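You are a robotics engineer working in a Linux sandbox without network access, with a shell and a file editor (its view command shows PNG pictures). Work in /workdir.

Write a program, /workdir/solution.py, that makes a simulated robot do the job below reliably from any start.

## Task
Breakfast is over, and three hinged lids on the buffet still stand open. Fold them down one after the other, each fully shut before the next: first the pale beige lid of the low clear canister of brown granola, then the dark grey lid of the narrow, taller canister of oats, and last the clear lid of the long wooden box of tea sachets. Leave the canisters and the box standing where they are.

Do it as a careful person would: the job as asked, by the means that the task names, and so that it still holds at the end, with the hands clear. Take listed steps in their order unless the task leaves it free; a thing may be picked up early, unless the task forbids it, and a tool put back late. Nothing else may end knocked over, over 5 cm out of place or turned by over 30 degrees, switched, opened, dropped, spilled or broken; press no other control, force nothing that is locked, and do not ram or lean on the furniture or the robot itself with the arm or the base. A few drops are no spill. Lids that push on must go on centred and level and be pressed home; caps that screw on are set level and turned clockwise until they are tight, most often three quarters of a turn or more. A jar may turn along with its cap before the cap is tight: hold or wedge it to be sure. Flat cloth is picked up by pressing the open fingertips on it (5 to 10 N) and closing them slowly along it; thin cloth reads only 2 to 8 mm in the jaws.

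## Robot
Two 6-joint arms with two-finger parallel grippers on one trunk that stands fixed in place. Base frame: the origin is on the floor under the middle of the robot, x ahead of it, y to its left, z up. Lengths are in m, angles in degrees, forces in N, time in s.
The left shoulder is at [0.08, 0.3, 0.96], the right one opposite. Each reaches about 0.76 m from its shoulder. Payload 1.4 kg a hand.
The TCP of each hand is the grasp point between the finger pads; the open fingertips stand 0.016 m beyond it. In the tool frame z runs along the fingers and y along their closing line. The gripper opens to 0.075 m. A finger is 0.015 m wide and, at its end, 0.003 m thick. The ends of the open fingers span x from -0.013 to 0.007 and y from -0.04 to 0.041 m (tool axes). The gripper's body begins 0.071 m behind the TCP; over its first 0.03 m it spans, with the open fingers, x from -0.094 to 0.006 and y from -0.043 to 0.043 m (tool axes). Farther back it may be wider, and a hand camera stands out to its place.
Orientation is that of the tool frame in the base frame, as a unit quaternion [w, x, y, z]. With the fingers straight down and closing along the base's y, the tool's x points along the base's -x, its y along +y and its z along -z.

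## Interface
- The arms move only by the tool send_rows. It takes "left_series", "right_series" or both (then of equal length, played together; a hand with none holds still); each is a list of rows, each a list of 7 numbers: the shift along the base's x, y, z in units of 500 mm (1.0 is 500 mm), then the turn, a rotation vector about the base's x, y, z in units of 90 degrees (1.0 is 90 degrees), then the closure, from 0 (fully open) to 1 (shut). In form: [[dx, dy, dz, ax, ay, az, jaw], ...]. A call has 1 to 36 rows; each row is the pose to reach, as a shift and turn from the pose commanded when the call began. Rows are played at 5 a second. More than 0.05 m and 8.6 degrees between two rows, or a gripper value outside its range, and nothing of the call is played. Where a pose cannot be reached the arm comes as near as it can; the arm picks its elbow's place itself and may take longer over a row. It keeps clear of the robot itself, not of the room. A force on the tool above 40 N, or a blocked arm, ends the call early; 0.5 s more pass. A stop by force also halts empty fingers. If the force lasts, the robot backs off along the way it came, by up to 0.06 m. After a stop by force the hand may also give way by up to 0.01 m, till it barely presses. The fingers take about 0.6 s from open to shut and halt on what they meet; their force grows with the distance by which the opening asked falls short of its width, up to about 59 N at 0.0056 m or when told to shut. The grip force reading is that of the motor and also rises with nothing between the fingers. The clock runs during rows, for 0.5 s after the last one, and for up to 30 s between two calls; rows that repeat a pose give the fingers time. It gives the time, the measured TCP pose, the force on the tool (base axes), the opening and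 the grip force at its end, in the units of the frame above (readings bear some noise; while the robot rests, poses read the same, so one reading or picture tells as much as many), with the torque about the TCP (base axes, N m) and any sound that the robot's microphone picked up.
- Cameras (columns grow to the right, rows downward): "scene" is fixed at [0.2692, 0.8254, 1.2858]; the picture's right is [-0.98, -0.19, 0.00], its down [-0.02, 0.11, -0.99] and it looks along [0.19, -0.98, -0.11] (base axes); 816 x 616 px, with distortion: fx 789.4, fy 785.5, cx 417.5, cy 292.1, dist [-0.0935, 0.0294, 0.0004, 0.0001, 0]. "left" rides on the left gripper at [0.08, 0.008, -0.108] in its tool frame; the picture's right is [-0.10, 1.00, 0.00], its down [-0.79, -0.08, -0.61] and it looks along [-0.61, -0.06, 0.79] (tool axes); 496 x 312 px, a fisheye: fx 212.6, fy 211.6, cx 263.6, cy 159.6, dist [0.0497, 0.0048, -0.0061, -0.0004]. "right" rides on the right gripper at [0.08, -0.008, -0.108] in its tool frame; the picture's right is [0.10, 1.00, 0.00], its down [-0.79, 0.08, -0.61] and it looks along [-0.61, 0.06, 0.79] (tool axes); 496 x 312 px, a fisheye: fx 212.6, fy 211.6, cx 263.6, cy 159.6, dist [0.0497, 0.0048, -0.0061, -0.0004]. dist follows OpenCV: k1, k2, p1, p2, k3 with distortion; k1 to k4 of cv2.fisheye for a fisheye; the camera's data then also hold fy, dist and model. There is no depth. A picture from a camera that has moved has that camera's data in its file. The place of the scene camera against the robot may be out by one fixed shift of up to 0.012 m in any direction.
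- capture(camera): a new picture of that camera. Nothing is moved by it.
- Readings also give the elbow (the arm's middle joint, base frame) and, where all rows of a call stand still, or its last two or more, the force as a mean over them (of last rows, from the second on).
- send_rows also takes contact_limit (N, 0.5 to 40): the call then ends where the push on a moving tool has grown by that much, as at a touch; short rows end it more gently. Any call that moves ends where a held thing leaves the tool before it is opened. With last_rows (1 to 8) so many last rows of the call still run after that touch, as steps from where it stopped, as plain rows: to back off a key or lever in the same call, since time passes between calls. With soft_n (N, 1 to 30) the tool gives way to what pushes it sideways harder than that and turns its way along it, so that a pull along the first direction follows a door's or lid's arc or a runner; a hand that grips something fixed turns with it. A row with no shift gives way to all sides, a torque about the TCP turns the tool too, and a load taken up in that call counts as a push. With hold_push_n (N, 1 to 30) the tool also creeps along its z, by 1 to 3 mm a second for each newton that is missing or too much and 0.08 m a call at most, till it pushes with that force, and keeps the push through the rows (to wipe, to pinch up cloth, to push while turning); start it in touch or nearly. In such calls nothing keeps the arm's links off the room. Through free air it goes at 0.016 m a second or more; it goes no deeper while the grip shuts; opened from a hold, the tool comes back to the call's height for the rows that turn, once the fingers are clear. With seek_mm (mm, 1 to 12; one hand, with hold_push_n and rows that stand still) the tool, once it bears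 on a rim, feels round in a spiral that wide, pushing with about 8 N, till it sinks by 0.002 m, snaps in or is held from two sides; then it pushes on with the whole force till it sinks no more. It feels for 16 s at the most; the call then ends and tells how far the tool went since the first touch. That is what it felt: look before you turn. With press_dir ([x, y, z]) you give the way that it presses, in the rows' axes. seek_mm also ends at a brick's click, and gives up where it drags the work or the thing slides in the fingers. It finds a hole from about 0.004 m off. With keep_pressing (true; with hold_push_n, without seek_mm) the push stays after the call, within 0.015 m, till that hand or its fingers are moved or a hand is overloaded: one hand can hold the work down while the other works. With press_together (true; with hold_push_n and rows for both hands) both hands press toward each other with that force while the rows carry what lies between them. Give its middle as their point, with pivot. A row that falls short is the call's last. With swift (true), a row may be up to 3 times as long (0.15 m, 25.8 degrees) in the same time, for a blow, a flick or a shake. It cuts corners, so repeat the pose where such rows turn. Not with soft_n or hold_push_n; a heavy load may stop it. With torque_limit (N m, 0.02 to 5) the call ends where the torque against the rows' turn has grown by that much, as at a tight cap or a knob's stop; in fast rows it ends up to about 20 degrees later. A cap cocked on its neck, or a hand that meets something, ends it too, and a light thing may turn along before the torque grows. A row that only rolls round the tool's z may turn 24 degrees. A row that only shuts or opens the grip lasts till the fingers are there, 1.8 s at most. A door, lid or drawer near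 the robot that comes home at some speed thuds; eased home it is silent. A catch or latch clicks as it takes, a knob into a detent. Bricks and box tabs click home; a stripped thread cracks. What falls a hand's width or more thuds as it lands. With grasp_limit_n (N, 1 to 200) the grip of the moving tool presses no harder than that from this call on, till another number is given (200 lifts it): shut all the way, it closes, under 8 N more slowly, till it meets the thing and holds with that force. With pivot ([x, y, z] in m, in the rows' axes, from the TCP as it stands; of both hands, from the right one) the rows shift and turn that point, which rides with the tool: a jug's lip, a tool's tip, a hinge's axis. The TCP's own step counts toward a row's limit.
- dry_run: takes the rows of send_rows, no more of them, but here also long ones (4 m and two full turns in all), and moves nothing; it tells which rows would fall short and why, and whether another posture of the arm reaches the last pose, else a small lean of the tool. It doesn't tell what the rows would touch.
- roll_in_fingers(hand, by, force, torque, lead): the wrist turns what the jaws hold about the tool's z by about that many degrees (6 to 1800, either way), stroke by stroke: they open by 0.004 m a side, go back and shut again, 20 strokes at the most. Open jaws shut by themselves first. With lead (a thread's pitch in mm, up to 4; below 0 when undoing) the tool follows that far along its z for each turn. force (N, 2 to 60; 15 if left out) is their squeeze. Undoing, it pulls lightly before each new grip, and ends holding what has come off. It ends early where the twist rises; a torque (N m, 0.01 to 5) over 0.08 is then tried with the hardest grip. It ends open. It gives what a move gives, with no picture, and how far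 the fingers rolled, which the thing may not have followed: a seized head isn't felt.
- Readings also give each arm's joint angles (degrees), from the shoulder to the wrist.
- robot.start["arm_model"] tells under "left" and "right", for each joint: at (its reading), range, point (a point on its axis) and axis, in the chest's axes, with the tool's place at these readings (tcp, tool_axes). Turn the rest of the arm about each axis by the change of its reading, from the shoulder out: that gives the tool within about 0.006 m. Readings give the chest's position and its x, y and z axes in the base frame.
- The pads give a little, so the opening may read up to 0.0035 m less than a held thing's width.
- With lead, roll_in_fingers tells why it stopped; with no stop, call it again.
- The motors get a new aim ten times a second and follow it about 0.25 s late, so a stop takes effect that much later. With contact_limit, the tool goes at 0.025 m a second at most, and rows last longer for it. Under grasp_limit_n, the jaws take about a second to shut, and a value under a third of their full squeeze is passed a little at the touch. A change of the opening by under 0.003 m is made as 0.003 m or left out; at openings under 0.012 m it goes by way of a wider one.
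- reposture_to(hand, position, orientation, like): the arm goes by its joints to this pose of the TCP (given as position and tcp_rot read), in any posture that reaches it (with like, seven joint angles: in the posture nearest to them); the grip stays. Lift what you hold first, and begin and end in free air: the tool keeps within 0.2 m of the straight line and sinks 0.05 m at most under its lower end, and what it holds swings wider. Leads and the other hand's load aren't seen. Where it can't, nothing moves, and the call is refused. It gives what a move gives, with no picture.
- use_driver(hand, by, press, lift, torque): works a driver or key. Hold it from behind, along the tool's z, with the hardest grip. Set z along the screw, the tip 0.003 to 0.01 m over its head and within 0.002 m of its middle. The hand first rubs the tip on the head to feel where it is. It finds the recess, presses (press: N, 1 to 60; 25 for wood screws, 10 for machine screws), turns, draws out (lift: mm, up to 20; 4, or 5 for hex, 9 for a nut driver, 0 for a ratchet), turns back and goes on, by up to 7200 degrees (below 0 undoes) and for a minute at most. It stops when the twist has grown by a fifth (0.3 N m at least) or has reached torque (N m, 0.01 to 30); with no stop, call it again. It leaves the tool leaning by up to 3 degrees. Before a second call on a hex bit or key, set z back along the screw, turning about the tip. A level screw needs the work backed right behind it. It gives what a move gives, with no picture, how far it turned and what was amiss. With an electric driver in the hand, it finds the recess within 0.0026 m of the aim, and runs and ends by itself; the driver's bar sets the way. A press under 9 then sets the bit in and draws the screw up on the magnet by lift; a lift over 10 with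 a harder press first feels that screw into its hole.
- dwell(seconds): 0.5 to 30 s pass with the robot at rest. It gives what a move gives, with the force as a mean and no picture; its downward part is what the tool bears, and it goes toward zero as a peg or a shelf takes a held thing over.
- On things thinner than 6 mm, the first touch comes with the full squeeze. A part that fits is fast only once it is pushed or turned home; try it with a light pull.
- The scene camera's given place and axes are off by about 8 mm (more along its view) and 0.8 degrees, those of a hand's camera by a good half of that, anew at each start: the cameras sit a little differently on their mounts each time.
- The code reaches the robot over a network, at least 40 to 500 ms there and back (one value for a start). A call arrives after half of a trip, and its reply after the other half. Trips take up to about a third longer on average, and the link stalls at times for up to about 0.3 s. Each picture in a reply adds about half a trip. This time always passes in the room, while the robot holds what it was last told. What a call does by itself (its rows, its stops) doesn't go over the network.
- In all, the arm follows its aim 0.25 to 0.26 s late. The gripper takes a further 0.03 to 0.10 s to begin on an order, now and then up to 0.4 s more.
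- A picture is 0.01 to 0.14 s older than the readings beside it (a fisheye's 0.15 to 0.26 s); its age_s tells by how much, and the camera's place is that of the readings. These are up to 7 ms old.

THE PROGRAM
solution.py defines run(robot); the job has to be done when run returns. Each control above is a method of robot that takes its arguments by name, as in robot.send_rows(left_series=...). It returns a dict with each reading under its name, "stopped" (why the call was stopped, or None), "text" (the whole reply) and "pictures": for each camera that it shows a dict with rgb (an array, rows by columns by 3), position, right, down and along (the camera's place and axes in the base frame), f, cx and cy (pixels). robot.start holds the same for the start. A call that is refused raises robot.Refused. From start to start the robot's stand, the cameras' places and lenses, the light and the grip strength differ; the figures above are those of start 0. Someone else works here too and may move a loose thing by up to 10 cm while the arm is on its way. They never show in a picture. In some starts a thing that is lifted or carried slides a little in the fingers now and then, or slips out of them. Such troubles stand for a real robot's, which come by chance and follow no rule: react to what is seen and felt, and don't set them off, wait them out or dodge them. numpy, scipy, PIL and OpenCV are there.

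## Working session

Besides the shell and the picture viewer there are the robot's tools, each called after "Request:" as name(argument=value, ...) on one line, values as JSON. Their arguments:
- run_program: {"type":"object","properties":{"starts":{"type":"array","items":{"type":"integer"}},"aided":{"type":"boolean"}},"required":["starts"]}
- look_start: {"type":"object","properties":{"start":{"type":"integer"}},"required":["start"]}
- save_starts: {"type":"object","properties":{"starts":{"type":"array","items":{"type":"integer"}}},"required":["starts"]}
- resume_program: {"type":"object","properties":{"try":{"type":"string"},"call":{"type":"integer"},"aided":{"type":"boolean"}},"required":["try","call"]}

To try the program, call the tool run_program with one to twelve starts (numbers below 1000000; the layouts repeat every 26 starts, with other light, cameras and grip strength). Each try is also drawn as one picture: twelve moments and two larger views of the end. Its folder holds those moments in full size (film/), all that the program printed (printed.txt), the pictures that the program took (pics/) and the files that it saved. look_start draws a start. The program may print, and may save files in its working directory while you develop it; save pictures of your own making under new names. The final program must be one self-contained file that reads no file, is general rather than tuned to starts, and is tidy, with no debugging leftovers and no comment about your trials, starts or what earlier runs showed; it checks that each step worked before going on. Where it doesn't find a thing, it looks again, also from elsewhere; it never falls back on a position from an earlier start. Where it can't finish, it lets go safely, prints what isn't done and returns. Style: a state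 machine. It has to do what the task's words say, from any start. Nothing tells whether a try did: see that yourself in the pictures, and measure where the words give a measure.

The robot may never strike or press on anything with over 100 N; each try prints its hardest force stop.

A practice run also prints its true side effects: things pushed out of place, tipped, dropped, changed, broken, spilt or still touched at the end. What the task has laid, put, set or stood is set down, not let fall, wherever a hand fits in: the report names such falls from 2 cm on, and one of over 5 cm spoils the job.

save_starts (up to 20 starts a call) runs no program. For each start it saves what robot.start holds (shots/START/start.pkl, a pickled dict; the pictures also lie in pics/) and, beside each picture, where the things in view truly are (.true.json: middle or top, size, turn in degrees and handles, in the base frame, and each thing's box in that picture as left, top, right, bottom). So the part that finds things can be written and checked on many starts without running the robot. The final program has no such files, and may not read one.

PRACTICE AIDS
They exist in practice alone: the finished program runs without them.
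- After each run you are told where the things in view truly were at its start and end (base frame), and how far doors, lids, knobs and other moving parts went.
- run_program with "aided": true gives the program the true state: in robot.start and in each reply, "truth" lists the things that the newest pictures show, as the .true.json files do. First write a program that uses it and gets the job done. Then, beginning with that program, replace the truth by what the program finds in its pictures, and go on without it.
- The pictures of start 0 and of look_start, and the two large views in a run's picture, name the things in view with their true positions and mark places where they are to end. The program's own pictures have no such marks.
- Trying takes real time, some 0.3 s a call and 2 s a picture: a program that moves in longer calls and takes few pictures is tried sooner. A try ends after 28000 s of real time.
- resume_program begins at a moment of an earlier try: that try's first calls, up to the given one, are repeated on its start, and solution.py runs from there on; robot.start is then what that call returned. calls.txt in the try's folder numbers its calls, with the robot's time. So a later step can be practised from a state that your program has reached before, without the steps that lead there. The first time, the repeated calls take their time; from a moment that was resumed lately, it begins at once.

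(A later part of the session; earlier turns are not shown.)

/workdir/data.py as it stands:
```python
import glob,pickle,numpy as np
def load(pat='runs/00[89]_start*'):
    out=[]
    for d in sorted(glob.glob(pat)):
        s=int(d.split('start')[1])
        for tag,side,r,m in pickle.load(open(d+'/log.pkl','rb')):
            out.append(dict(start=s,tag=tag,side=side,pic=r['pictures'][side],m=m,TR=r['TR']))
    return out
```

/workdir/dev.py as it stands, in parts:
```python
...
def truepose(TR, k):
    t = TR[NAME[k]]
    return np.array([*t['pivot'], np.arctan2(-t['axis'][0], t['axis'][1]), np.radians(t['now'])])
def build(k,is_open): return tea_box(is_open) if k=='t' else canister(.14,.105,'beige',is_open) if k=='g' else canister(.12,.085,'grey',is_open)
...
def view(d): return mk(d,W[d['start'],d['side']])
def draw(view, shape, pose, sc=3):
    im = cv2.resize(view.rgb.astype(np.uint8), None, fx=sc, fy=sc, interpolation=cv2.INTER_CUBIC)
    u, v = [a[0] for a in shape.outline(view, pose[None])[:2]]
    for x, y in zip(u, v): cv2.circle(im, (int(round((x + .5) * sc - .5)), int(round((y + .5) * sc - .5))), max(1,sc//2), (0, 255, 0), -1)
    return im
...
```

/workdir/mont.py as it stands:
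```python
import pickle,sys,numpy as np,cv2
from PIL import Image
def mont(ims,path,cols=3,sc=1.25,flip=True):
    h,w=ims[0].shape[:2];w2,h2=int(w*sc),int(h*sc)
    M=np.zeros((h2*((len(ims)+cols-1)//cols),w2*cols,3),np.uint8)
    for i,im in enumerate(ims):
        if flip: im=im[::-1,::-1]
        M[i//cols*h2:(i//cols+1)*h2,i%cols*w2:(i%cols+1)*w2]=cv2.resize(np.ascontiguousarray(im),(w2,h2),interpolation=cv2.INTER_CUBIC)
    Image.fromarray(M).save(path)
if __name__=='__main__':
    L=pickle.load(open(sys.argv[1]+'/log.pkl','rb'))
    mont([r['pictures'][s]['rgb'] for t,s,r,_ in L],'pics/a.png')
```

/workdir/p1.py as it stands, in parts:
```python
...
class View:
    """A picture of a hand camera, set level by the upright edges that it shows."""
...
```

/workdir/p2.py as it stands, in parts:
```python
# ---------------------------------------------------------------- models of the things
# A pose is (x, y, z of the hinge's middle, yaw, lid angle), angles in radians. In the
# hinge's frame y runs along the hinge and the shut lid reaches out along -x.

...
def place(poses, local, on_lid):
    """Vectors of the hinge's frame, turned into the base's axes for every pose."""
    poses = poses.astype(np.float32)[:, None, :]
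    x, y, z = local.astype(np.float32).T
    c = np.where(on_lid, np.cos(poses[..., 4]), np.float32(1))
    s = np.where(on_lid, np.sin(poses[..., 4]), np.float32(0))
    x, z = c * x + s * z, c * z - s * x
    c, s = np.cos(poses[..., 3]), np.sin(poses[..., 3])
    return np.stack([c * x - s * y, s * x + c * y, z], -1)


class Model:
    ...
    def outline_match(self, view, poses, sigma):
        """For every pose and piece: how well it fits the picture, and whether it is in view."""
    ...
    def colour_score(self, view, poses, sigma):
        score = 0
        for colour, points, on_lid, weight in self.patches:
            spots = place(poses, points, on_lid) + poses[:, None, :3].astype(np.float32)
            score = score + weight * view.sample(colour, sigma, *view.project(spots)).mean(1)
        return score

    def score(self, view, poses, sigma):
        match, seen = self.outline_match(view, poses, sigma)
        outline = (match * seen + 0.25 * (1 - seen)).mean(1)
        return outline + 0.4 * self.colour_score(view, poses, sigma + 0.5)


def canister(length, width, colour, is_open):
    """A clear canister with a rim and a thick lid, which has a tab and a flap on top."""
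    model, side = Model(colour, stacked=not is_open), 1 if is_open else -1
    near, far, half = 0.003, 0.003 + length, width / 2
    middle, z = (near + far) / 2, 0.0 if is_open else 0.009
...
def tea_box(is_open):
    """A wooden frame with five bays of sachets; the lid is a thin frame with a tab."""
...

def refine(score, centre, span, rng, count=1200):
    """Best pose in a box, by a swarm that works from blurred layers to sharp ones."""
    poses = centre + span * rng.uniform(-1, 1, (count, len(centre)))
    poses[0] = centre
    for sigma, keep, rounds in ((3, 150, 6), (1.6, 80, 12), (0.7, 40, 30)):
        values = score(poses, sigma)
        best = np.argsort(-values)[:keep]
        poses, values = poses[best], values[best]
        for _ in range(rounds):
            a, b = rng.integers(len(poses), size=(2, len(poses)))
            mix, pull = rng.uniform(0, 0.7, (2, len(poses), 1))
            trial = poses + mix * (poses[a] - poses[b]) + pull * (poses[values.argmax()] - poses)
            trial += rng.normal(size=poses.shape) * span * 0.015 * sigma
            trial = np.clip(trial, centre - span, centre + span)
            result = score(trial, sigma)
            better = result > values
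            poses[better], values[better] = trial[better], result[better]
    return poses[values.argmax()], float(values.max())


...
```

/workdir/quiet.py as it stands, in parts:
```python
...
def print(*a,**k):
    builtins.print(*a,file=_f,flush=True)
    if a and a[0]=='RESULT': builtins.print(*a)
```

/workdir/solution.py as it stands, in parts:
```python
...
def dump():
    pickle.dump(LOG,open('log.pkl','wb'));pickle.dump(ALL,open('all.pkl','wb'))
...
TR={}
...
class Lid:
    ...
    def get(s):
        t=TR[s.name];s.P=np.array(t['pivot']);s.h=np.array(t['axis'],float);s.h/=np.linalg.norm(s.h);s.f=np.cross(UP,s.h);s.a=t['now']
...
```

```bash
cd /workdir && cat > hv.py <<'EOF'
from dev import *
rng=np.random.default_rng(0);ims=[]
for tag in sys.argv[1].split(','):
    k=tag[0];m=build(k,True);print(tag)
    for d in D:
        if d['tag']!=tag: continue
        lk=[e for e in D if e['start']==d['start'] and e['tag']==k+'look'][0];vl=view(lk);tp=truepose(d['TR'],k)
        c,_=refine(lambda P,sg:m.score(vl,P,sg),tp,np.array([.03,.03,.02,.1,.1]),rng)
        v=view(d)
        def fit(c):
            def f(P,sg):
                a,s=m.outline_match(v,P,sg);return (a*s).sum(1)/(s.sum(1)+5)-.02*(((P-c)[:,:3]/.01)**2).sum(1)
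            return refine(f,c,np.array([.025,.025,.02,.08,0]),rng,600)
        p,sc=fit(c);n=m.outline_match(v,p[None],.7)[1].sum()
        F=[]
        for r in(.05,.09):
            F.append([fit(c+[r*np.cos(a),r*np.sin(a),0,0,0])[1] for a in np.arange(4)*np.pi/2])
        print('  ',d['start'],np.round((p-c)*U).astype(int),'%.2f n=%d'%(sc,n),'moved',np.round(np.array(F)*100).astype(int).tolist())
        if d['start'] in(1,21): ims.append(draw(v,m,p,2))
mont(ims,f'pics/a{sys.argv[2]}.png',cols=3,sc=.6)
EOF
export OMP_NUM_THREADS=1; (python hv.py ghover,ohover,thover 1 > f1.txt 2>&1 & python hv.py gnear,onear,tnear 2 > f2.txt 2>&1; wait); paste f1.txt f2.txt
```

```text
ghover	gnear
   0 [-1 -7 -1  0  0] 0.70 n=32 moved [[18, 16, 25, 35], [13, 24, 0, 9]]	   0 [-1 -7 -1  0  0] 0.62 n=36 moved [[25, 25, 23, 10], [17, 22, 24, 16]]
   10 [-4 -1 -2 -1  0] 0.69 n=29 moved [[25, 15, 24, 33], [18, 12, 0, 8]]	   10 [-4 -2 -2 -3  0] 0.76 n=33 moved [[23, 15, 41, 34], [12, 13, 14, 3]]
   2 [ 2  0 -1 -1  0] 0.64 n=31 moved [[24, 15, 23, 25], [17, 21, 17, 6]]	   2 [ 2 -2  0  0  0] 0.67 n=34 moved [[37, 25, 17, 12], [11, 27, 22, 12]]
   1 [ 7 15 -1  1  0] 0.60 n=31 moved [[35, 31, 12, 9], [22, 13, 0, 3]]	   1 [ 3 14 -3  1  0] 0.69 n=31 moved [[44, 41, 19, 8], [18, 14, 16, 7]]
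   13 [ 6  6  3 -1  0] 0.63 n=31 moved [[34, 19, 16, 19], [21, 16, 29, 5]]	   13 [-1  8  1  1  0] 0.73 n=30 moved [[43, 30, 30, 20], [19, 25, 17, 9]]
   19 [ 5  4  0 -1  0] 0.63 n=31 moved [[24, 14, 17, 13], [18, 19, 18, 5]]	   19 [ 4  2  0 -2  0] 0.65 n=35 moved [[39, 23, 21, 16], [9, 30, 19, 11]]
   21 [15  4  9  2  0] 0.46 n=31 moved [[31, 28, 15, 17], [21, 29, 0, 10]]	   21 [ 9  1  4 -2  0] 0.62 n=42 moved [[32, 20, 19, 20], [9, 24, 21, 10]]
   3 [ 1 -7 -3  0  0] 0.61 n=32 moved [[17, 15, 25, 28], [12, 28, 9, 7]]	   3 [-2 -5 -2  3  0] 0.57 n=36 moved [[24, 24, 16, 12], [16, 20, 22, 16]]
   7 [ 9  3  1 -1  0] 0.54 n=29 moved [[25, 14, 18, 18], [18, 22, 10, 5]]	   7 [5 5 0 5 0] 0.70 n=30 moved [[53, 31, 21, 14], [17, 20, 19, 10]]
   8 [ 7 14 -3 -2  0] 0.55 n=33 moved [[28, 28, 14, 8], [14, 14, 0, 4]]	   8 [ 3 11 -2  1  0] 0.65 n=36 moved [[40, 35, 23, 16], [6, 25, 26, 8]]
   9 [ 4 10 -4  1  0] 0.56 n=30 moved [[27, 25, 23, 16], [16, 21, 0, 8]]	   9 [ 4  7 -3  1  0] 0.59 n=33 moved [[31, 25, 19, 15], [17, 25, 19, 8]]
ohover	onear
   0 [-14   8   5  -4   0] 0.43 n=23 moved [[12, 22, 15, 12], [11, 15, 22, 25]]	   0 [-15   1   2   0   0] 0.71 n=35 moved [[10, 44, 47, 12], [9, 7, 19, 10]]
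   10 [-1 -3  5 -1  0] 0.74 n=24 moved [[21, 13, 26, 15], [9, 17, 6, 13]]	   10 [-2 -7  4 -2  0] 0.81 n=31 moved [[40, 12, 23, 12], [21, 9, 11, 8]]
   2 [ 7 -8  7  1  0] 0.54 n=24 moved [[20, 11, 26, 25], [18, 13, 0, 15]]	   2 [ 2 -5  1  0  0] 0.73 n=30 moved [[36, 11, 26, 33], [16, 2, 27, 10]]
   1 [-6 11  2  0  0] 0.59 n=24 moved [[20, 35, 29, 9], [9, 16, 8, 16]]	   1 [-9  8  1  1  0] 0.76 n=28 moved [[20, 38, 50, 5], [17, 5, 9, 5]]
   13 [4 5 4 1 0] 0.65 n=24 moved [[23, 14, 19, 12], [17, 16, 0, 14]]	   13 [ 3  1  1 -1  0] 0.71 n=30 moved [[32, 11, 20, 11], [24, 7, 13, 8]]
   19 [-1 -5 -3  1  0] 0.63 n=21 moved [[32, 14, 21, 18], [20, 18, 7, 15]]	   19 [ 0 -3 -4  2  0] 0.69 n=23 moved [[46, 11, 28, 27], [16, 5, 16, 8]]
   21 [-2 -2 -6  1  0] 0.53 n=22 moved [[21, 10, 24, 13], [19, 12, 14, 16]]	   21 [ 7  2 -5  2  0] 0.58 n=23 moved [[39, 13, 30, 14], [12, 6, 17, 5]]
   3 [-13  -2  17  -4   0] 0.55 n=22 moved [[18, 22, 23, 25], [10, 18, 18, 13]]	   3 [-8 -5  7 -1  0] 0.77 n=36 moved [[26, 28, 35, 21], [10, 6, 17, 14]]
   7 [ 1  6 -2 -1  0] 0.64 n=25 moved [[21, 20, 30, 12], [23, 14, 11, 13]]	   7 [-2  1 -4 -3  0] 0.69 n=25 moved [[40, 21, 30, 10], [17, 9, 13, 7]]
   8 [-13   0  11  -3   0] 0.61 n=24 moved [[14, 23, 28, 9], [11, 9, 28, 11]]	   8 [-8  0 11  0  0] 0.67 n=35 moved [[23, 27, 39, 10], [15, 7, 11, 9]]
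   9 [-7  5 -3  0  0] 0.55 n=25 moved [[21, 25, 24, 11], [10, 15, 21, 20]]	   9 [-7  1 -6 -1  0] 0.71 n=25 moved [[27, 40, 34, 10], [10, 5, 16, 8]]
thover	tnear
   0 [-3 -7  2 -2  0] 0.73 n=65 moved [[31, 52, 45, 59], [12, 47, 46, 69]]	   0 [ -2 -10   0  -2   0] 0.68 n=135 moved [[22, 46, 36, 36], [10, 29, 47, 46]]
   10 [-7 -4 -1  0  0] 0.77 n=61 moved [[33, 52, 46, 63], [27, 50, 44, 56]]	   10 [-5 -9 -1 -2  0] 0.65 n=100 moved [[34, 45, 45, 47], [35, 34, 30, 48]]
   2 [-2 -2  2 -2  0] 0.75 n=81 moved [[31, 54, 50, 63], [15, 48, 38, 60]]	   2 [-2 -6  1 -1  0] 0.66 n=122 moved [[26, 44, 35, 41], [11, 30, 46, 46]]
   1 [12 -2  5  0  0] 0.74 n=49 moved [[44, 56, 49, 56], [36, 59, 45, 68]]	   1 [-3  6  4  4  0] 0.65 n=85 moved [[47, 53, 49, 53], [38, 36, 33, 42]]
   13 [1 4 9 3 0] 0.79 n=57 moved [[38, 55, 48, 60], [32, 54, 42, 56]]	   13 [5 4 8 0 0] 0.65 n=92 moved [[43, 45, 43, 50], [34, 35, 30, 41]]
   19 [-1  4  3  0  0] 0.79 n=68 moved [[33, 54, 49, 59], [18, 53, 36, 66]]	   19 [ 0 -3  2 -1  0] 0.68 n=126 moved [[33, 39, 32, 45], [10, 35, 52, 45]]
   21 [10  1 12 -1  0] 0.67 n=126 moved [[31, 47, 51, 59], [22, 42, 42, 51]]	   21 [-5 -2  4  0  0] 0.68 n=169 moved [[25, 42, 37, 45], [14, 33, 46, 44]]
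   3 [-1 -9  0  0  0] 0.77 n=68 moved [[29, 58, 45, 64], [14, 48, 42, 66]]	   3 [-1 -7 -1  0  0] 0.67 n=137 moved [[22, 42, 34, 41], [11, 32, 44, 46]]
   7 [13 -3  6  3  0] 0.78 n=52 moved [[53, 55, 44, 58], [37, 58, 44, 57]]	   7 [5 3 5 3 0] 0.68 n=89 moved [[53, 51, 44, 52], [36, 37, 24, 40]]
   8 [ 3 11  0  1  0] 0.69 n=69 moved [[36, 61, 43, 67], [18, 47, 39, 61]]	   8 [ 2  8 -1  1  0] 0.68 n=122 moved [[41, 42, 39, 49], [11, 41, 42, 35]]
   9 [ 2 11 -4  1  0] 0.71 n=48 moved [[32, 50, 42, 69], [12, 47, 40, 60]]	   9 [ 2  6 -5  1  0] 0.66 n=104 moved [[40, 47, 50, 52], [7, 42, 47, 45]]
```

View /workdir/pics/a1.png

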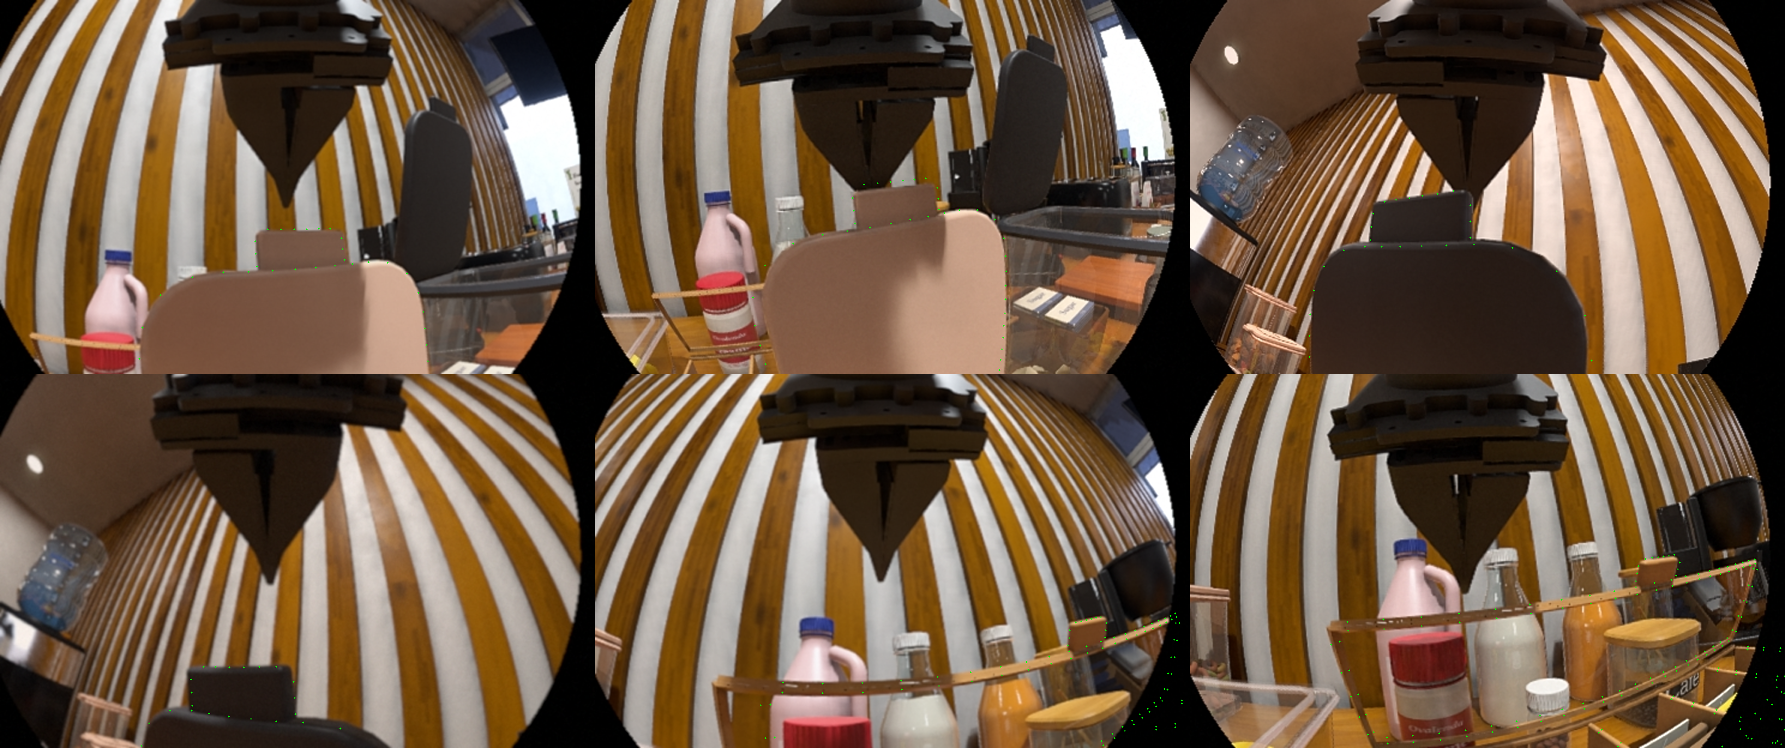

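```bash
cd /workdir && cat > p0.py <<'EOF'
"""Folds down the three open lids on the buffet: granola, oats, then the tea box.

Each thing is found by matching a model of its edges and colours to the pictures of a
hand camera. The shut fingers hook over the lid, fold it along its arc, and press it
home until its catch clicks. Lengths are in metres, forces in newtons.
"""
from dataclasses import dataclass
from enum import Enum, auto

import cv2
import numpy as np
from scipy.spatial.transform import Rotation

UP = np.array([0.0, 0.0, 1.0])


# ---------------------------------------------------------------- geometry

def unit(v):
    return v / np.linalg.norm(v, axis=-1, keepdims=True)


def turn(vector):
    """Rotation matrix of a rotation vector in radians."""
    return cv2.Rodrigues(np.asarray(vector, float))[0]


def turn_vector(matrix):
    return Rotation.from_matrix(matrix).as_rotvec()


def tool_axes(yaw, tilt):
    """Tool axes with the fingers tilted forward from straight down (degrees)."""
    down = np.diag([-1.0, 1.0, -1.0])
    return turn([0, 0, np.radians(yaw)]) @ turn([0, -np.radians(tilt), 0]) @ down


EOF
python - <<'EOF'
s=open('p2.py').read()
s=s.replace('''# A pose is (x, y, z of the hinge's middle, yaw, lid angle), angles in radians. In the
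# hinge's frame y runs along the hinge and the shut lid reaches out along -x.''','''# A thing's pose is (x, y, z of the hinge's middle, yaw, lid angle), angles in degrees.
# In the hinge's frame y runs along the hinge and the shut lid reaches out along -x.''')
s=s.replace('''    poses = poses.astype(np.float32)[:, None, :]
    x, y, z = local.astype(np.float32).T
    c = np.where(on_lid, np.cos(poses[..., 4]), np.float32(1))
    s = np.where(on_lid, np.sin(poses[..., 4]), np.float32(0))
    x, z = c * x + s * z, c * z - s * x
    c, s = np.cos(poses[..., 3]), np.sin(poses[..., 3])
''','''    yaw, angle = np.radians(poses[:, 3:].T, dtype=np.float32)[..., None]
    x, y, z = local.astype(np.float32).T
    c = np.where(on_lid, np.cos(angle), np.float32(1))
    s = np.where(on_lid, np.sin(angle), np.float32(0))
    x, z = c * x + s * z, c * z - s * x
    c, s = np.cos(yaw), np.sin(yaw)
''')
s=s.replace('''        return outline + 0.4 * self.colour_score(view, poses, sigma + 0.5)
''','''        return outline + 0.4 * self.colour_score(view, poses, sigma + 0.5)

    def close_score(self, view, poses, sigma):
        """Score for a picture so close that it shows only a part of the thing."""
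        match, seen = self.outline_match(view, poses, sigma)
        return (match * seen).sum(1) / (seen.sum(1) + 5)
''')
a=s.index('def refine(')
s=s[:a]+'''@dataclass(frozen=True)
class Lid:
    name: str
    hands: tuple       # in the order in which they look for it
    height: float      # of the hinge above the buffet
    length: float      # from the hinge to the front edge
    width: float
    top: float         # of its upper face above the hinge
    standing: Model
    folded: Model


def canister_lid(name, hands, height, length, width, colour):
    models = [canister(length, width, colour, is_open) for is_open in (True, False)]
    return Lid(name, hands, height, length + 0.005, width, 0.011, *models)


def lids_in_order():
    return [
        canister_lid("granola canister", ("left", "right"), 0.076, 0.140, 0.105, "beige"),
        canister_lid("oats canister", ("right", "left"), 0.202, 0.120, 0.085, "grey"),
        Lid("tea box", ("left", "right"), 0.079, 0.091, 0.345, 0.004, tea_box(True), tea_box(False)),
    ]


# ---------------------------------------------------------------- matching

def refine(score, centre, span, rng, count=1200):
    """Best pose in a box, by a swarm that works from blurred layers to sharp ones."""
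    poses = centre + span * rng.uniform(-1, 1, (count, len(centre)))
    poses[0] = centre
    for sigma, keep, rounds in ((3, 150, 6), (1.6, 80, 12), (0.7, 40, 30)):
        values = score(poses, sigma)
        best = np.argsort(-values)[:keep]
        poses, values = poses[best], values[best]
        for _ in range(rounds):
            a, b = rng.integers(len(poses), size=(2, len(poses)))
            mix, pull = rng.uniform(0, 0.7, (2, len(poses), 1))
            trial = poses + mix * (poses[a] - poses[b]) + pull * (poses[values.argmax()] - poses)
            trial += rng.normal(size=poses.shape) * span * 0.015 * sigma
            trial = np.clip(trial, centre - span, centre + span)
            result = score(trial, sigma)
            better = result > values
            poses[better], values[better] = trial[better], result[better]
    return float(values.max()), poses[values.argmax()]


def best_of(results):
    return max(results, key=lambda result: result[0])


def search(view, model, centre, span, rng):
    """Score and pose of the best match in a wide box; colours pick the places to try."""
    poses = centre + span * rng.uniform(-1, 1, (60000, 5))
    values = np.concatenate([model.colour_score(view, part, 3) for part in np.split(poses, 12)])
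    poses = poses[np.argsort(-values)[:3000]]
    poses = poses[np.argsort(-model.score(view, poses, 3))]
    reach = np.array([0.05, 0.04, 0.03, 15, span[4]])
    results = []
    while len(poses) and len(results) < 10:
        start = np.r_[poses[0, :4], centre[4]]
        results.append(refine(lambda p, sigma: model.score(view, p, sigma), start, reach, rng))
        poses = poses[np.linalg.norm(poses[:, :3] - start[:3], axis=1) > 0.035]
    return best_of(results)


def track(view, score, centre, span, rng):
    """Score and pose of the best match close to where the thing was last seen."""
    def held(poses, sigma):
        shift = np.linalg.norm(poses[:, :3] - centre[:3], axis=1)
        return score(view, poses, sigma) - 0.05 * np.minimum(shift / 0.03, 1.5) ** 2

    return best_of(refine(held, centre, span, rng) for _ in range(6))


'''
open('p2.py','w').write(s)
EOF
cat > p3.py <<'EOF'
# ---------------------------------------------------------------- the arms

TIP = np.array([0.007, 0.0, 0.016])          # lower edge of the fingertips, in tool axes
CAMERA = np.array([0.08, 0.0, -0.108])       # in tool axes
STIFFNESS = np.array([80.0, 80.0, 80.0, 10.0, 10.0, 10.0])    # of the joints, N m / rad


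class Setback(Exception):
    """A move was stopped or cannot be made."""


class Chain:
    """Kinematics of one arm; joint angles are in radians."""

    def __init__(self, start, side):
        model, chest = start["arm_model"][side], np.array(start["chest position"])
        axes = np.array(model["axis"])
        self.real = np.linalg.norm(axes, axis=1) > 0.5
        self.axes = unit(axes[self.real])
        self.points = np.array(model["point"])[self.real] + chest
        self.home = np.radians(model["at"])[self.real]
        self.low, self.high = np.radians(np.array(model["range"]) + [2, -2])[self.real].T
        self.low[2] = np.radians(24)    # keeps the elbow from stretching straight
        self.tcp = np.array(model["tcp"]) + chest
        self.tool = Rotation.from_matrix(np.array(model["tool_axes"]).T).as_matrix()

    def forward(self, joints):
        """TCP, tool axes, and a point on and the direction of every joint's axis."""
        rotation, shift, points, axes = np.eye(3), np.zeros(3), [], []
        for point, axis, change in zip(self.points, self.axes, joints - self.home):
            points.append(rotation @ point + shift)
            axes.append(rotation @ axis)
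            rotation = rotation @ turn(axis * change)
            shift = points[-1] - rotation @ point
        return rotation @ self.tcp + shift, rotation @ self.tool, np.array(points), np.array(axes)

    def inverse(self, tcp, tool):
        """Joint angles for a pose, or None where it is out of reach."""
        joints = self.home
        for _ in range(30):
            at, axes_at, points, axes = self.forward(joints)
            error = np.r_[tcp - at, 0.2 * cv2.Rodrigues(tool @ axes_at.T)[0].ravel()]
            if np.linalg.norm(error) < 3e-4:
                return joints
            jacobian = np.vstack([np.cross(axes, at - points).T, 0.2 * axes.T])
            step = np.linalg.solve(jacobian.T @ jacobian + 1e-5 * np.eye(6), jacobian.T @ error)
            joints = np.clip(joints + step * min(1, 0.5 / np.abs(step).max()), self.low, self.high)
        return None

    def pressing(self, joints, force):
        """Joint angles to ask for so that the resting fingertips push with this force."""
        tcp, tool, points, axes = self.forward(joints)
        return joints + np.cross(axes, tcp + tool @ TIP - points) @ force / STIFFNESS

    def allows(self, joints):
        return bool(np.all((joints >= self.low) & (joints <= self.high)))


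class Arm:
    """One arm with shut fingers. A pose of the hand is a pair (TCP, tool axes)."""

    def __init__(self, robot, side):
        self.robot, self.side = robot, side
        self.outward = 1 if side == "left" else -1
        self.chain = Chain(robot.start, side)
        self.reading = robot.start
        self.aim = self.pose()
        self.slack = np.zeros(3)    # from the fingertips as read to the fingertips as seen
        self.white = None
        self.clicked = False

    def pose(self):
        w, x, y, z = self.reading[self.side + "_tcp_rot"]
        return np.array(self.reading[self.side + "_position"]), Rotation.from_quat([x, y, z, w]).as_matrix()

    def joints(self):
        return np.radians(self.reading[self.side + "_joint angles"])[self.chain.real]

    def tip(self):
        tcp, tool = self.pose()
        return tcp + tool @ TIP + self.slack

    def heading(self, point):
        """Direction from the shoulder to a point, in degrees."""
        x, y = (point - self.chain.points[0])[:2]
        return np.degrees(np.arctan2(y, x))

    def tip_pose(self, tip, tool):
        return tip - self.slack - tool @ TIP, tool

    def reaches(self, pose):
        return self.chain.inverse(*pose) is not None

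    def first_in_reach(self, poses):
        for pose in poses:
            if self.reaches(pose):
                return pose
        raise Setback("it is out of reach")

    def station(self, x, y, z, yaw, tilt):
        """A pose given for the left hand, mirrored for the right one."""
        tcp = np.array([x, y * self.outward, z])
        return self.first_in_reach((tcp, tool_axes(yaw * self.outward, t)) for t in np.arange(tilt, 90, 2))

    def listen(self, reply):
        self.clicked |= any("heard" in line and "click" in line for line in reply["text"].splitlines())

    def move(self, poses, step=0.03):
        """Goes through the poses in straight lines and comes to rest at the last."""
        path = [self.aim]
        for tcp, tool in poses:
            tcp0, tool0 = path[-1]
            twist = turn_vector(tool @ tool0.T)
            count = int(max(np.linalg.norm(tcp - tcp0) / step, np.linalg.norm(twist) / np.radians(6))) + 1
            shares = np.arange(1, count + 1) / count
            path += [(tcp0 + (tcp - tcp0) * share, turn(twist * share) @ tool0) for share in shares]
        path = path[1:] + [path[-1]] * 2
        for first in range(0, len(path), 36):
            self.send(path[first:first + 36])

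    def send(self, path):
        tcp0, tool0 = self.aim
        rows = [np.r_[(tcp - tcp0) / 0.5, turn_vector(tool @ tool0.T) / (np.pi / 2), 1].tolist()
                for tcp, tool in path]
        try:
            self.reading = self.robot.send_rows(**{self.side + "_series": rows})
        except self.robot.Refused as refusal:
            raise Setback(f"a move was refused ({refusal})") from refusal
        self.listen(self.reading)
        self.aim = path[-1]
        if self.reading["stopped"] or "out of reach" in self.reading["text"]:
            self.aim = self.pose()
            raise Setback(f"a move ended early ({self.reading['stopped'] or 'out of reach'})")

    def travel(self, poses):
        """A move through free air; makes up for an aim that was lost at a stop."""
        self.move(poses)
        tcp, tool = self.pose()
        if np.linalg.norm(tcp - self.aim[0]) > 0.025 or np.linalg.norm(turn_vector(tool @ self.aim[1].T)) > 0.1:
            self.aim = tcp, tool
            self.move(poses[-1:])

    def look(self):
        reply = self.robot.capture(camera=self.side)
        self.listen(reply)
        tcp, tool = self.pose()
        view = View(reply["pictures"][self.side], tcp, tool, self.white)
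        self.white = view.white
        self.slack = (view.lean - np.eye(3)) @ (tcp + tool @ TIP - view.eye)
        return view


EOF
cat > p4.py <<'EOF'
# ---------------------------------------------------------------- where the hand goes

def lid_axes(pose, angle):
    """Directions from the hinge to the front edge, along the hinge, and out of the upper face."""
    axes = turn([0, 0, np.radians(pose[3])]) @ turn([0, np.radians(angle), 0])
    return -axes[:, 0], axes[:, 1], axes[:, 2]


def lid_point(lid, pose, angle, out, aside):
    """A point on the lid's upper face with the lid at this angle."""
    front, hinge, normal = lid_axes(pose, angle)
    return pose[:3] + out * front + aside * hinge + lid.top * normal


def viewpoint(arm, lid, pose, aside):
    """A pose from which the camera has the whole thing in view, just past the fingers."""
    target = lid_point(lid, pose, 0, 0.045, aside / 2) + UP * (0.45 * lid.length - 0.025)
    yaw = arm.heading(target)

    def looking(dip):
        tool = tool_axes(yaw, 90 - dip - 17)
        return target - 0.34 * tool_axes(yaw, 90 - dip)[:, 2] - tool @ CAMERA, tool

    return arm.first_in_reach(looking(dip) for dip in range(34, -20, -2))


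def hook_pose(arm, lid, pose, aside, angle, lift=0.0):
    """The fingers lie over the edge of a steep lid, and their tips on the face of a flat one."""
    steep = np.interp(angle, [12, 45], [0, 1])
    edge = lid_point(lid, pose, angle, lid.length + 0.005 * steep, aside) + UP * lift
    front, _, normal = lid_axes(pose, angle)
    overlap = 0.024 + 0.008 * steep

    def tilted(tilt):
        tool = tool_axes(arm.heading(edge), tilt)
        over = np.clip(0.5 + tool[:, 2] @ normal / 0.3, 0, 1)
        return arm.tip_pose(edge + overlap * (over * tool[:, 2] - (1 - over) * front), tool)

    return arm.first_in_reach(tilted(tilt) for tilt in range(12, 110, 2))


def press_spot(lid, pose, aside):
    return lid_point(lid, pose, 0, lid.length - PRESS_INSET, aside)


def press_tool(arm, spot):
    """The steepest tool axes that let the hand both hover over the spot and press it hard."""
    for tilt in range(16, 80, 2):
        tool = tool_axes(arm.heading(spot), tilt)
        joints = arm.chain.inverse(*arm.tip_pose(spot, tool))
        if (joints is not None and arm.chain.allows(arm.chain.pressing(joints, -UP * HARDEST_PRESS))
                and arm.reaches(arm.tip_pose(spot + UP * (HOVER + 0.02), tool))):
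            return tool
    raise Setback("it cannot be pressed from here")


def place_along_hinge(arm, lid, pose, neighbours):
    """How far from the middle of a wide lid to work, so that the camera passes its neighbours."""
    def room(aside):
        spot = press_spot(lid, pose, aside)
        camera = spot + tool_axes(arm.heading(spot), 55) @ (CAMERA - TIP)
        gaps = [0.07]
        for other, at in neighbours:
            front, hinge, _ = lid_axes(at, 0)
            offset = camera - lid_point(other, at, 0, other.length / 2, 0)
            gaps.append(max(abs(offset @ front) - other.length / 2 - 0.02,
                            abs(offset @ hinge) - other.width / 2, offset[2]))
        return min(gaps) - 0.1 * abs(aside)

    return max(np.linspace(-1, 1, 9) * max(lid.width / 2 - 0.06, 0), key=room)


# ---------------------------------------------------------------- the job

BUFFET_TOP = 0.90       # the search covers 0.06 m more and less
PRESS_INSET = 0.030     # from the lid's front edge to where it is pressed
HARDEST_PRESS = 34
HOVER = 0.07
FOLDED = 22             # degrees; a lid below this needs only the press
SIGHTED = 0.55          # least score from afar
SURE = 0.70             # least score from a viewpoint
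STILL_THERE = 0.42      # least score of a part seen from close by
LYING = 0.58            # least score of a folded lid
MOST_SETBACKS = 6       # for each lid
STATIONS = ((0.28, 0.23, 1.22, -18), (0.28, 0.30, 1.25, -34),
            (0.30, 0.14, 1.25, -6), (0.28, 0.28, 1.22, 10))


class State(Enum):
    RAISE = auto()
    FIND = auto()
    INSPECT = auto()
    APPROACH = auto()
    FOLD = auto()
    CHECK = auto()
    PRESS = auto()
    WITHDRAW = auto()
    RECOVER = auto()
    GIVE_UP = auto()
    DONE = auto()


class Job:
    """The state machine. Each state is the method of its name and returns the next state."""

    def __init__(self, robot):
        self.arms = {side: Arm(robot, side) for side in ("left", "right")}
        self.rng = np.random.default_rng(0)
        self.todo = lids_in_order()
        self.shut = []
        self.trouble = None
        self.begin_lid()

    @property
    def lid(self):
        return self.todo[0]

    def begin_lid(self):
        self.arm = None
        self.pose = None
        self.aside = 0.0
        self.way_back = []
        self.looks = self.setbacks = self.full_presses = 0
        for arm in self.arms.values():
            arm.clicked = False

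    def run(self):
        state = State.RAISE
        while state is not State.DONE:
            try:
                state = getattr(self, "do_" + state.name.lower())()
            except Setback as setback:
                state = self.setback(str(setback), State.RECOVER)

    def setback(self, trouble, state):
        self.trouble = trouble
        self.setbacks += 1
        return state if self.setbacks <= MOST_SETBACKS else State.GIVE_UP

    def rest(self):
        """Takes the working hand back to its place above the buffet's edge."""
        if self.arm:
            self.arm.travel(self.way_back + [self.arm.station(*STATIONS[0], 52)])
        self.way_back = []

    def lift_off(self):
        """Draws the fingers up and back from whatever they touch."""
        tcp, tool = self.arm.pose()
        lifted = [(tcp + UP * up - tool[:, 2] * back, tool) for up, back in ((0.05, 0.03), (0.02, 0.04), (0, 0.04))]
        self.arm.travel([next(filter(self.arm.reaches, lifted), (tcp, tool))])

    def do_raise(self):
        for arm in self.arms.values():
            way = [arm.station(0.28, 0.30, 1.00, 0, 5), arm.station(0.27, 0.26, 1.10, -12, 27)]
            arm.travel([pose for pose in way if pose[0][2] > arm.pose()[0][2]] + [arm.station(*STATIONS[0], 52)])
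        return State.FIND

    def do_find(self):
        """Searches the whole buffet, from another station or with the other hand each time."""
        lid = self.lid
        if self.looks >= 3 * len(STATIONS):
            self.trouble = "it was not found"
            return State.GIVE_UP
        lap, index = divmod(self.looks, len(STATIONS))
        self.looks += 1
        arm = self.arms[lid.hands[lap % 2]]
        if arm is not self.arm or self.way_back:
            self.rest()
            self.arm = arm
        hinge = BUFFET_TOP + lid.height
        elevation = np.degrees(np.arctan2(hinge + lid.length + 0.015 - STATIONS[index][2], 0.42))
        arm.travel([arm.station(*STATIONS[index], 63 + elevation)])
        centre, span = np.array([0.65, 0, hinge, 0, 80]), np.array([0.25, 0.45, 0.06, 20, 45])
        score, self.pose = search(arm.look(), lid.standing, centre, span, self.rng)
        return State.INSPECT if score > SIGHTED else State.FIND

    def do_inspect(self):
        """Measures the thing's place and its lid's angle from a good viewpoint."""
        arm, lid = self.arm, self.lid
        self.aside = place_along_hinge(arm, lid, self.pose, self.shut)
        self.way_back = [viewpoint(arm, lid, self.pose, self.aside)]
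        arm.travel(self.way_back)
        view = arm.look()
        for model, angle, spread, enough in ((lid.standing, 72, 50, SURE), (lid.folded, 10, 12, LYING)):
            span = np.array([0.12, 0.12, 0.03, 12, spread])
            score, pose = search(view, model, np.r_[self.pose[:4], angle], span, self.rng)
            if score > enough and pose[4] > angle - spread + 1:
                break
        else:
            return State.FIND
        moved = np.linalg.norm(pose[:3] - self.pose[:3])
        self.pose = pose
        if moved > 0.06:
            return self.setback("it was not where it had been seen", State.INSPECT)
        return State.APPROACH if pose[4] > FOLDED else State.CHECK

    def do_approach(self):
        """Stops just short of the lid and makes sure that it still stands there."""
        arm = self.arm
        tcp, tool = hook_pose(arm, self.lid, self.pose, self.aside, self.pose[4] + 8, 0.04)
        tcp = tcp - 0.09 * unit(tool[:, 2] * [1, 1, 0])
        arm.travel([arm.first_in_reach((tcp, tool @ turn([0, -np.radians(more), 0])) for more in range(0, 40, 2))])
        view, measure = arm.look(), self.lid.standing.close_score
        score, pose = best_of(track(view, measure, self.pose, np.array([reach, reach, 0.02, 5, 0]), self.rng)
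                              for reach in (0.025, 0.11))
        if score < STILL_THERE or np.linalg.norm(pose[:3] - self.pose[:3]) > 0.035:
            return self.setback("it was not where it had been seen", State.INSPECT)
        self.pose = pose
        return State.FOLD

    def do_fold(self):
        arm, angle = self.arm, self.pose[4]
        above = hook_pose(arm, self.lid, self.pose, self.aside, angle + 8, 0.04)
        arc = [hook_pose(arm, self.lid, self.pose, self.aside, a) for a in np.linspace(angle + 13, 3, 16)]
        arm.move([above])
        arm.move(arc, step=0.01)
        return State.CHECK

    def do_check(self):
        """Hovers over the lid and looks whether it is still open, folded or shut."""
        arm = self.arm
        spot = press_spot(self.lid, self.pose, self.aside)
        arm.travel([arm.tip_pose(spot + UP * HOVER, press_tool(arm, spot))])
        span = np.array([0.035, 0.035, 0.025, 8, 12])
        score, pose = track(arm.look(), self.lid.folded.score, np.r_[self.pose[:4], 9], span, self.rng)
        if score < LYING or pose[4] > 20:
            return self.setback("its lid did not fold down", State.INSPECT)
        self.pose = pose
        flush = self.full_presses >= 2 and pose[4] < 1.2
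        return State.WITHDRAW if (arm.clicked and pose[4] < 6) or flush else State.PRESS

    def do_press(self):
        """Sets the fingertips on the lid and presses harder and harder until the catch clicks."""
        arm = self.arm
        arm.clicked = False
        spot, tool = press_spot(self.lid, self.pose, self.aside), arm.aim[1]
        arm.move([arm.tip_pose(spot + UP * 0.025, tool)], step=0.015)
        miss = (spot - arm.tip()) * [1, 1, 0]
        arm.move([arm.tip_pose(spot + miss - UP * 0.004, tool)], step=0.008)
        touch, joints = arm.aim, arm.joints()
        offset = arm.pose()[0] - arm.chain.forward(joints)[0]
        slipped = False
        for force in range(4, HARDEST_PRESS + 1, 2):
            asked = arm.chain.pressing(joints, -UP * force)
            if arm.clicked or slipped or not arm.chain.allows(asked):
                break
            tcp, axes = arm.chain.forward(asked)[:2]
            arm.move([(tcp + offset, axes)], step=0.01)
            drift = arm.tip() - spot
            slipped = np.linalg.norm(drift[:2]) > 0.022 or drift[2] < -0.018 - 0.0005 * force
        arm.move([touch], step=0.02)
        if arm.clicked:
            return State.CHECK
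        self.full_presses += not slipped
        return self.setback("the fingers slipped on its lid" if slipped else "its catch did not click", State.CHECK)

    def do_withdraw(self):
        self.rest()
        print(f"The lid of the {self.lid.name} is shut.")
        self.shut.append((self.todo.pop(0), self.pose))
        self.begin_lid()
        return State.FIND if self.todo else State.DONE

    def do_recover(self):
        if self.arm is None:
            return State.RAISE
        self.lift_off()
        if self.way_back:
            return State.INSPECT
        self.rest()
        return State.FIND

    def do_give_up(self):
        for step in (self.lift_off, self.rest) if self.arm else ():
            try:
                step()
            except Setback as setback:
                print(f"While drawing the hand back, {setback}.")
        print(f"Stopped at the {self.lid.name}: {self.trouble}.")
        print("Not shut: " + ", ".join(f"the lid of the {lid.name}" for lid in self.todo) + ".")
        return State.DONE


def run(robot):
    Job(robot).run()
EOF
cat > dbg.py <<'EOF'


# ======== development instrumentation
import pickle, builtins
_f = open('out.txt', 'w'); _LOG = []; _TR = {}; _ST = ['']; _SUM = []
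def _p(*a): builtins.print(*a, file=_f, flush=True)
def print(*a): _p(*a); (builtins.print(*a) if 'is shut' not in a[0] else None)
np.set_printoptions(precision=3, suppress=True, linewidth=200)
def _lids(r):
    o = []
    for t in r.get('truth') or []:
        _TR[t['name']] = t
        if 'now' in t: o.append(f"{t['name'][:4]}={t['now']}")
    return ' '.join(o)
_send = Arm.send
def _s(self, path):
    try: _send(self, path)
    finally:
        r = self.reading
        _p('   ', self.side[0], 't', r['time_s'], 'cmd', path[-1][0], 'tilt %.0f' % np.degrees(np.arccos(-path[-1][1][2, 2])), 'err', np.round((self.pose()[0] - path[-1][0]) * 1e3), 'tip', self.tip(), 'F', r.get(self.side + '_mean force'), r['stopped'], [l for l in r['text'].split('\n') if 'heard' in l or 'reach' in l], _lids(r))
Arm.send = _s
_look = Arm.look
class _R:
    def __init__(s, r): s.r = r
    def __getattr__(s, k): return getattr(s.r, k)
    def capture(s, **k):
        s.last = s.r.capture(**k); return s.last
def _l(self):
    v = _look(self); r = self.robot.last; _lids(r)
    _LOG.append(dict(tag=_ST[0], side=self.side, pic=r['pictures'][self.side], m={k: x for k, x in self.reading.items() if k != 'pictures'}, TR=dict(_TR), white=self.white, fits=[]))
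    _p('    lean', np.degrees(turn_vector(v.lean)).round(1), 'slack', (self.slack * 1e3).round())
    return v
Arm.look = _l
def _wrapfit(fn):
    def w(view, m, centre, span, rng):
        sc, p = fn(view, m, centre, span, rng); _LOG[-1]['fits'].append((sc, p, centre))
        _p('    ', fn.__name__, '%.2f' % sc, p, 'shift', np.round((p - centre)[:3] * 1e3)); _SUM.append('%.0f' % (sc * 100)); return sc, p
    return w
search = _wrapfit(search); track = _wrapfit(track)
def _wrap(name):
    fn = getattr(Job, name)
    def w(self):
        _ST[0] = (self.lid.name[0] if self.todo else '') + name[3:]; _p(_ST[0]); _SUM.append(name[3:5].upper())
        try: return fn(self)
        except Setback as e: _p('SETBACK', e); _SUM.append('!' + str(e)); raise
    setattr(Job, name, w)
for _n in [n for n in dir(Job) if n.startswith('do_')]: _wrap(_n)
def run(robot):
    try: Job(_R(robot)).run()
    finally:
        pickle.dump(_LOG, open('log.pkl', 'wb')); _p('SUM', ' '.join(_SUM)); builtins.print(' '.join(_SUM).replace('FI', '\nFI'))
EOF
cat p0.py p1.py p2.py p3.py p4.py dbg.py > solution.py && python -c "
import pickle,numpy as np
exec(''.join(open(f'p{i}.py').read() for i in range(5)))
class R: start=pickle.load(open('shots/0/start.pkl','rb'))
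j=Job(R)
tl=lambda p:(p[0].round(3),round(np.degrees(np.arccos(-p[1][2,2]))))
for gx,gy in((.533,.18),(.583,.08),(.533,.13)):
  shut=[]
  for lid,p in zip(j.todo,([gx,gy,.976,0,95],[gx+.06,gy-.14,1.102,0,70],[gx+.178,gy-.006,.979,-1,65])):
    p=np.array(p);a=j.arms[lid.hands[0]];s=place_along_hinge(a,lid,p,shut);shut.append((lid,p))
    t=press_tool(a,press_spot(lid,p,s))
    print(lid.name[:4],round(s,3),tl(viewpoint(a,lid,p,s)),tl(hook_pose(a,lid,p,s,p[4]+8,.04)),[tl(hook_pose(a,lid,p,s,x))[1] for x in np.linspace(p[4]+13,3,8)],tl((p,t))[1])
a=j.arms['left']
print([tl(a.station(*s,44)) for s in STATIONS], tl((np.zeros(3),tool_axes(0,30)@turn([0,-.2,0]))))
"
```

```text
gran -0.0 (array([0.342, 0.221, 1.184]), 39) (array([0.594, 0.176, 1.157]), 56) [50, 46, 38, 30, 24, 18, 12, 12] 22
oats -0.0 (array([ 0.393, -0.068,  1.253]), 55) (array([0.59 , 0.049, 1.28 ]), 94) [88, 82, 76, 70, 64, 58, 54, 52] 66
tea  0.112 (array([0.511, 0.249, 1.15 ]), 41) (array([0.706, 0.287, 1.112]), 68) [64, 58, 54, 50, 46, 44, 42, 40] 52
gran -0.0 (array([0.4  , 0.143, 1.184]), 39) (array([0.644, 0.074, 1.161]), 70) [66, 60, 54, 44, 36, 30, 22, 18] 30
oats -0.0 (array([ 0.425, -0.137,  1.253]), 55) (array([ 0.641, -0.054,  1.279]), 92) [86, 82, 76, 70, 62, 58, 54, 50] 64
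tea  0.112 (array([0.55 , 0.174, 1.133]), 47) (array([0.755, 0.184, 1.117]), 82) [78, 74, 68, 64, 58, 56, 54, 52] 62
gran -0.0 (array([0.347, 0.186, 1.184]), 39) (array([0.594, 0.125, 1.157]), 58) [52, 48, 42, 32, 26, 20, 14, 12] 24
oats -0.0 (array([ 0.385, -0.107,  1.253]), 55) (array([ 0.591, -0.002,  1.278]), 88) [82, 78, 72, 66, 60, 54, 50, 46] 62
tea  0.112 (array([0.513, 0.211, 1.15 ]), 41) (array([0.706, 0.235, 1.112]), 68) [64, 60, 56, 50, 48, 44, 42, 40] 52
[(array([0.28, 0.23, 1.22]), 46), (array([0.28, 0.3 , 1.25]), 72), (array([0.3 , 0.14, 1.25]), 56), (array([0.28, 0.28, 1.22]), 50)] (array([0., 0., 0.]), 41)
```

```bash
cd /workdir && sed -i 's/UP \* (HOVER + 0.02)/UP * HOVER/' p4.py && cat p0.py p1.py p2.py p3.py p4.py dbg.py > solution.py && python -m py_compile solution.py
```

```text
(no output)
```

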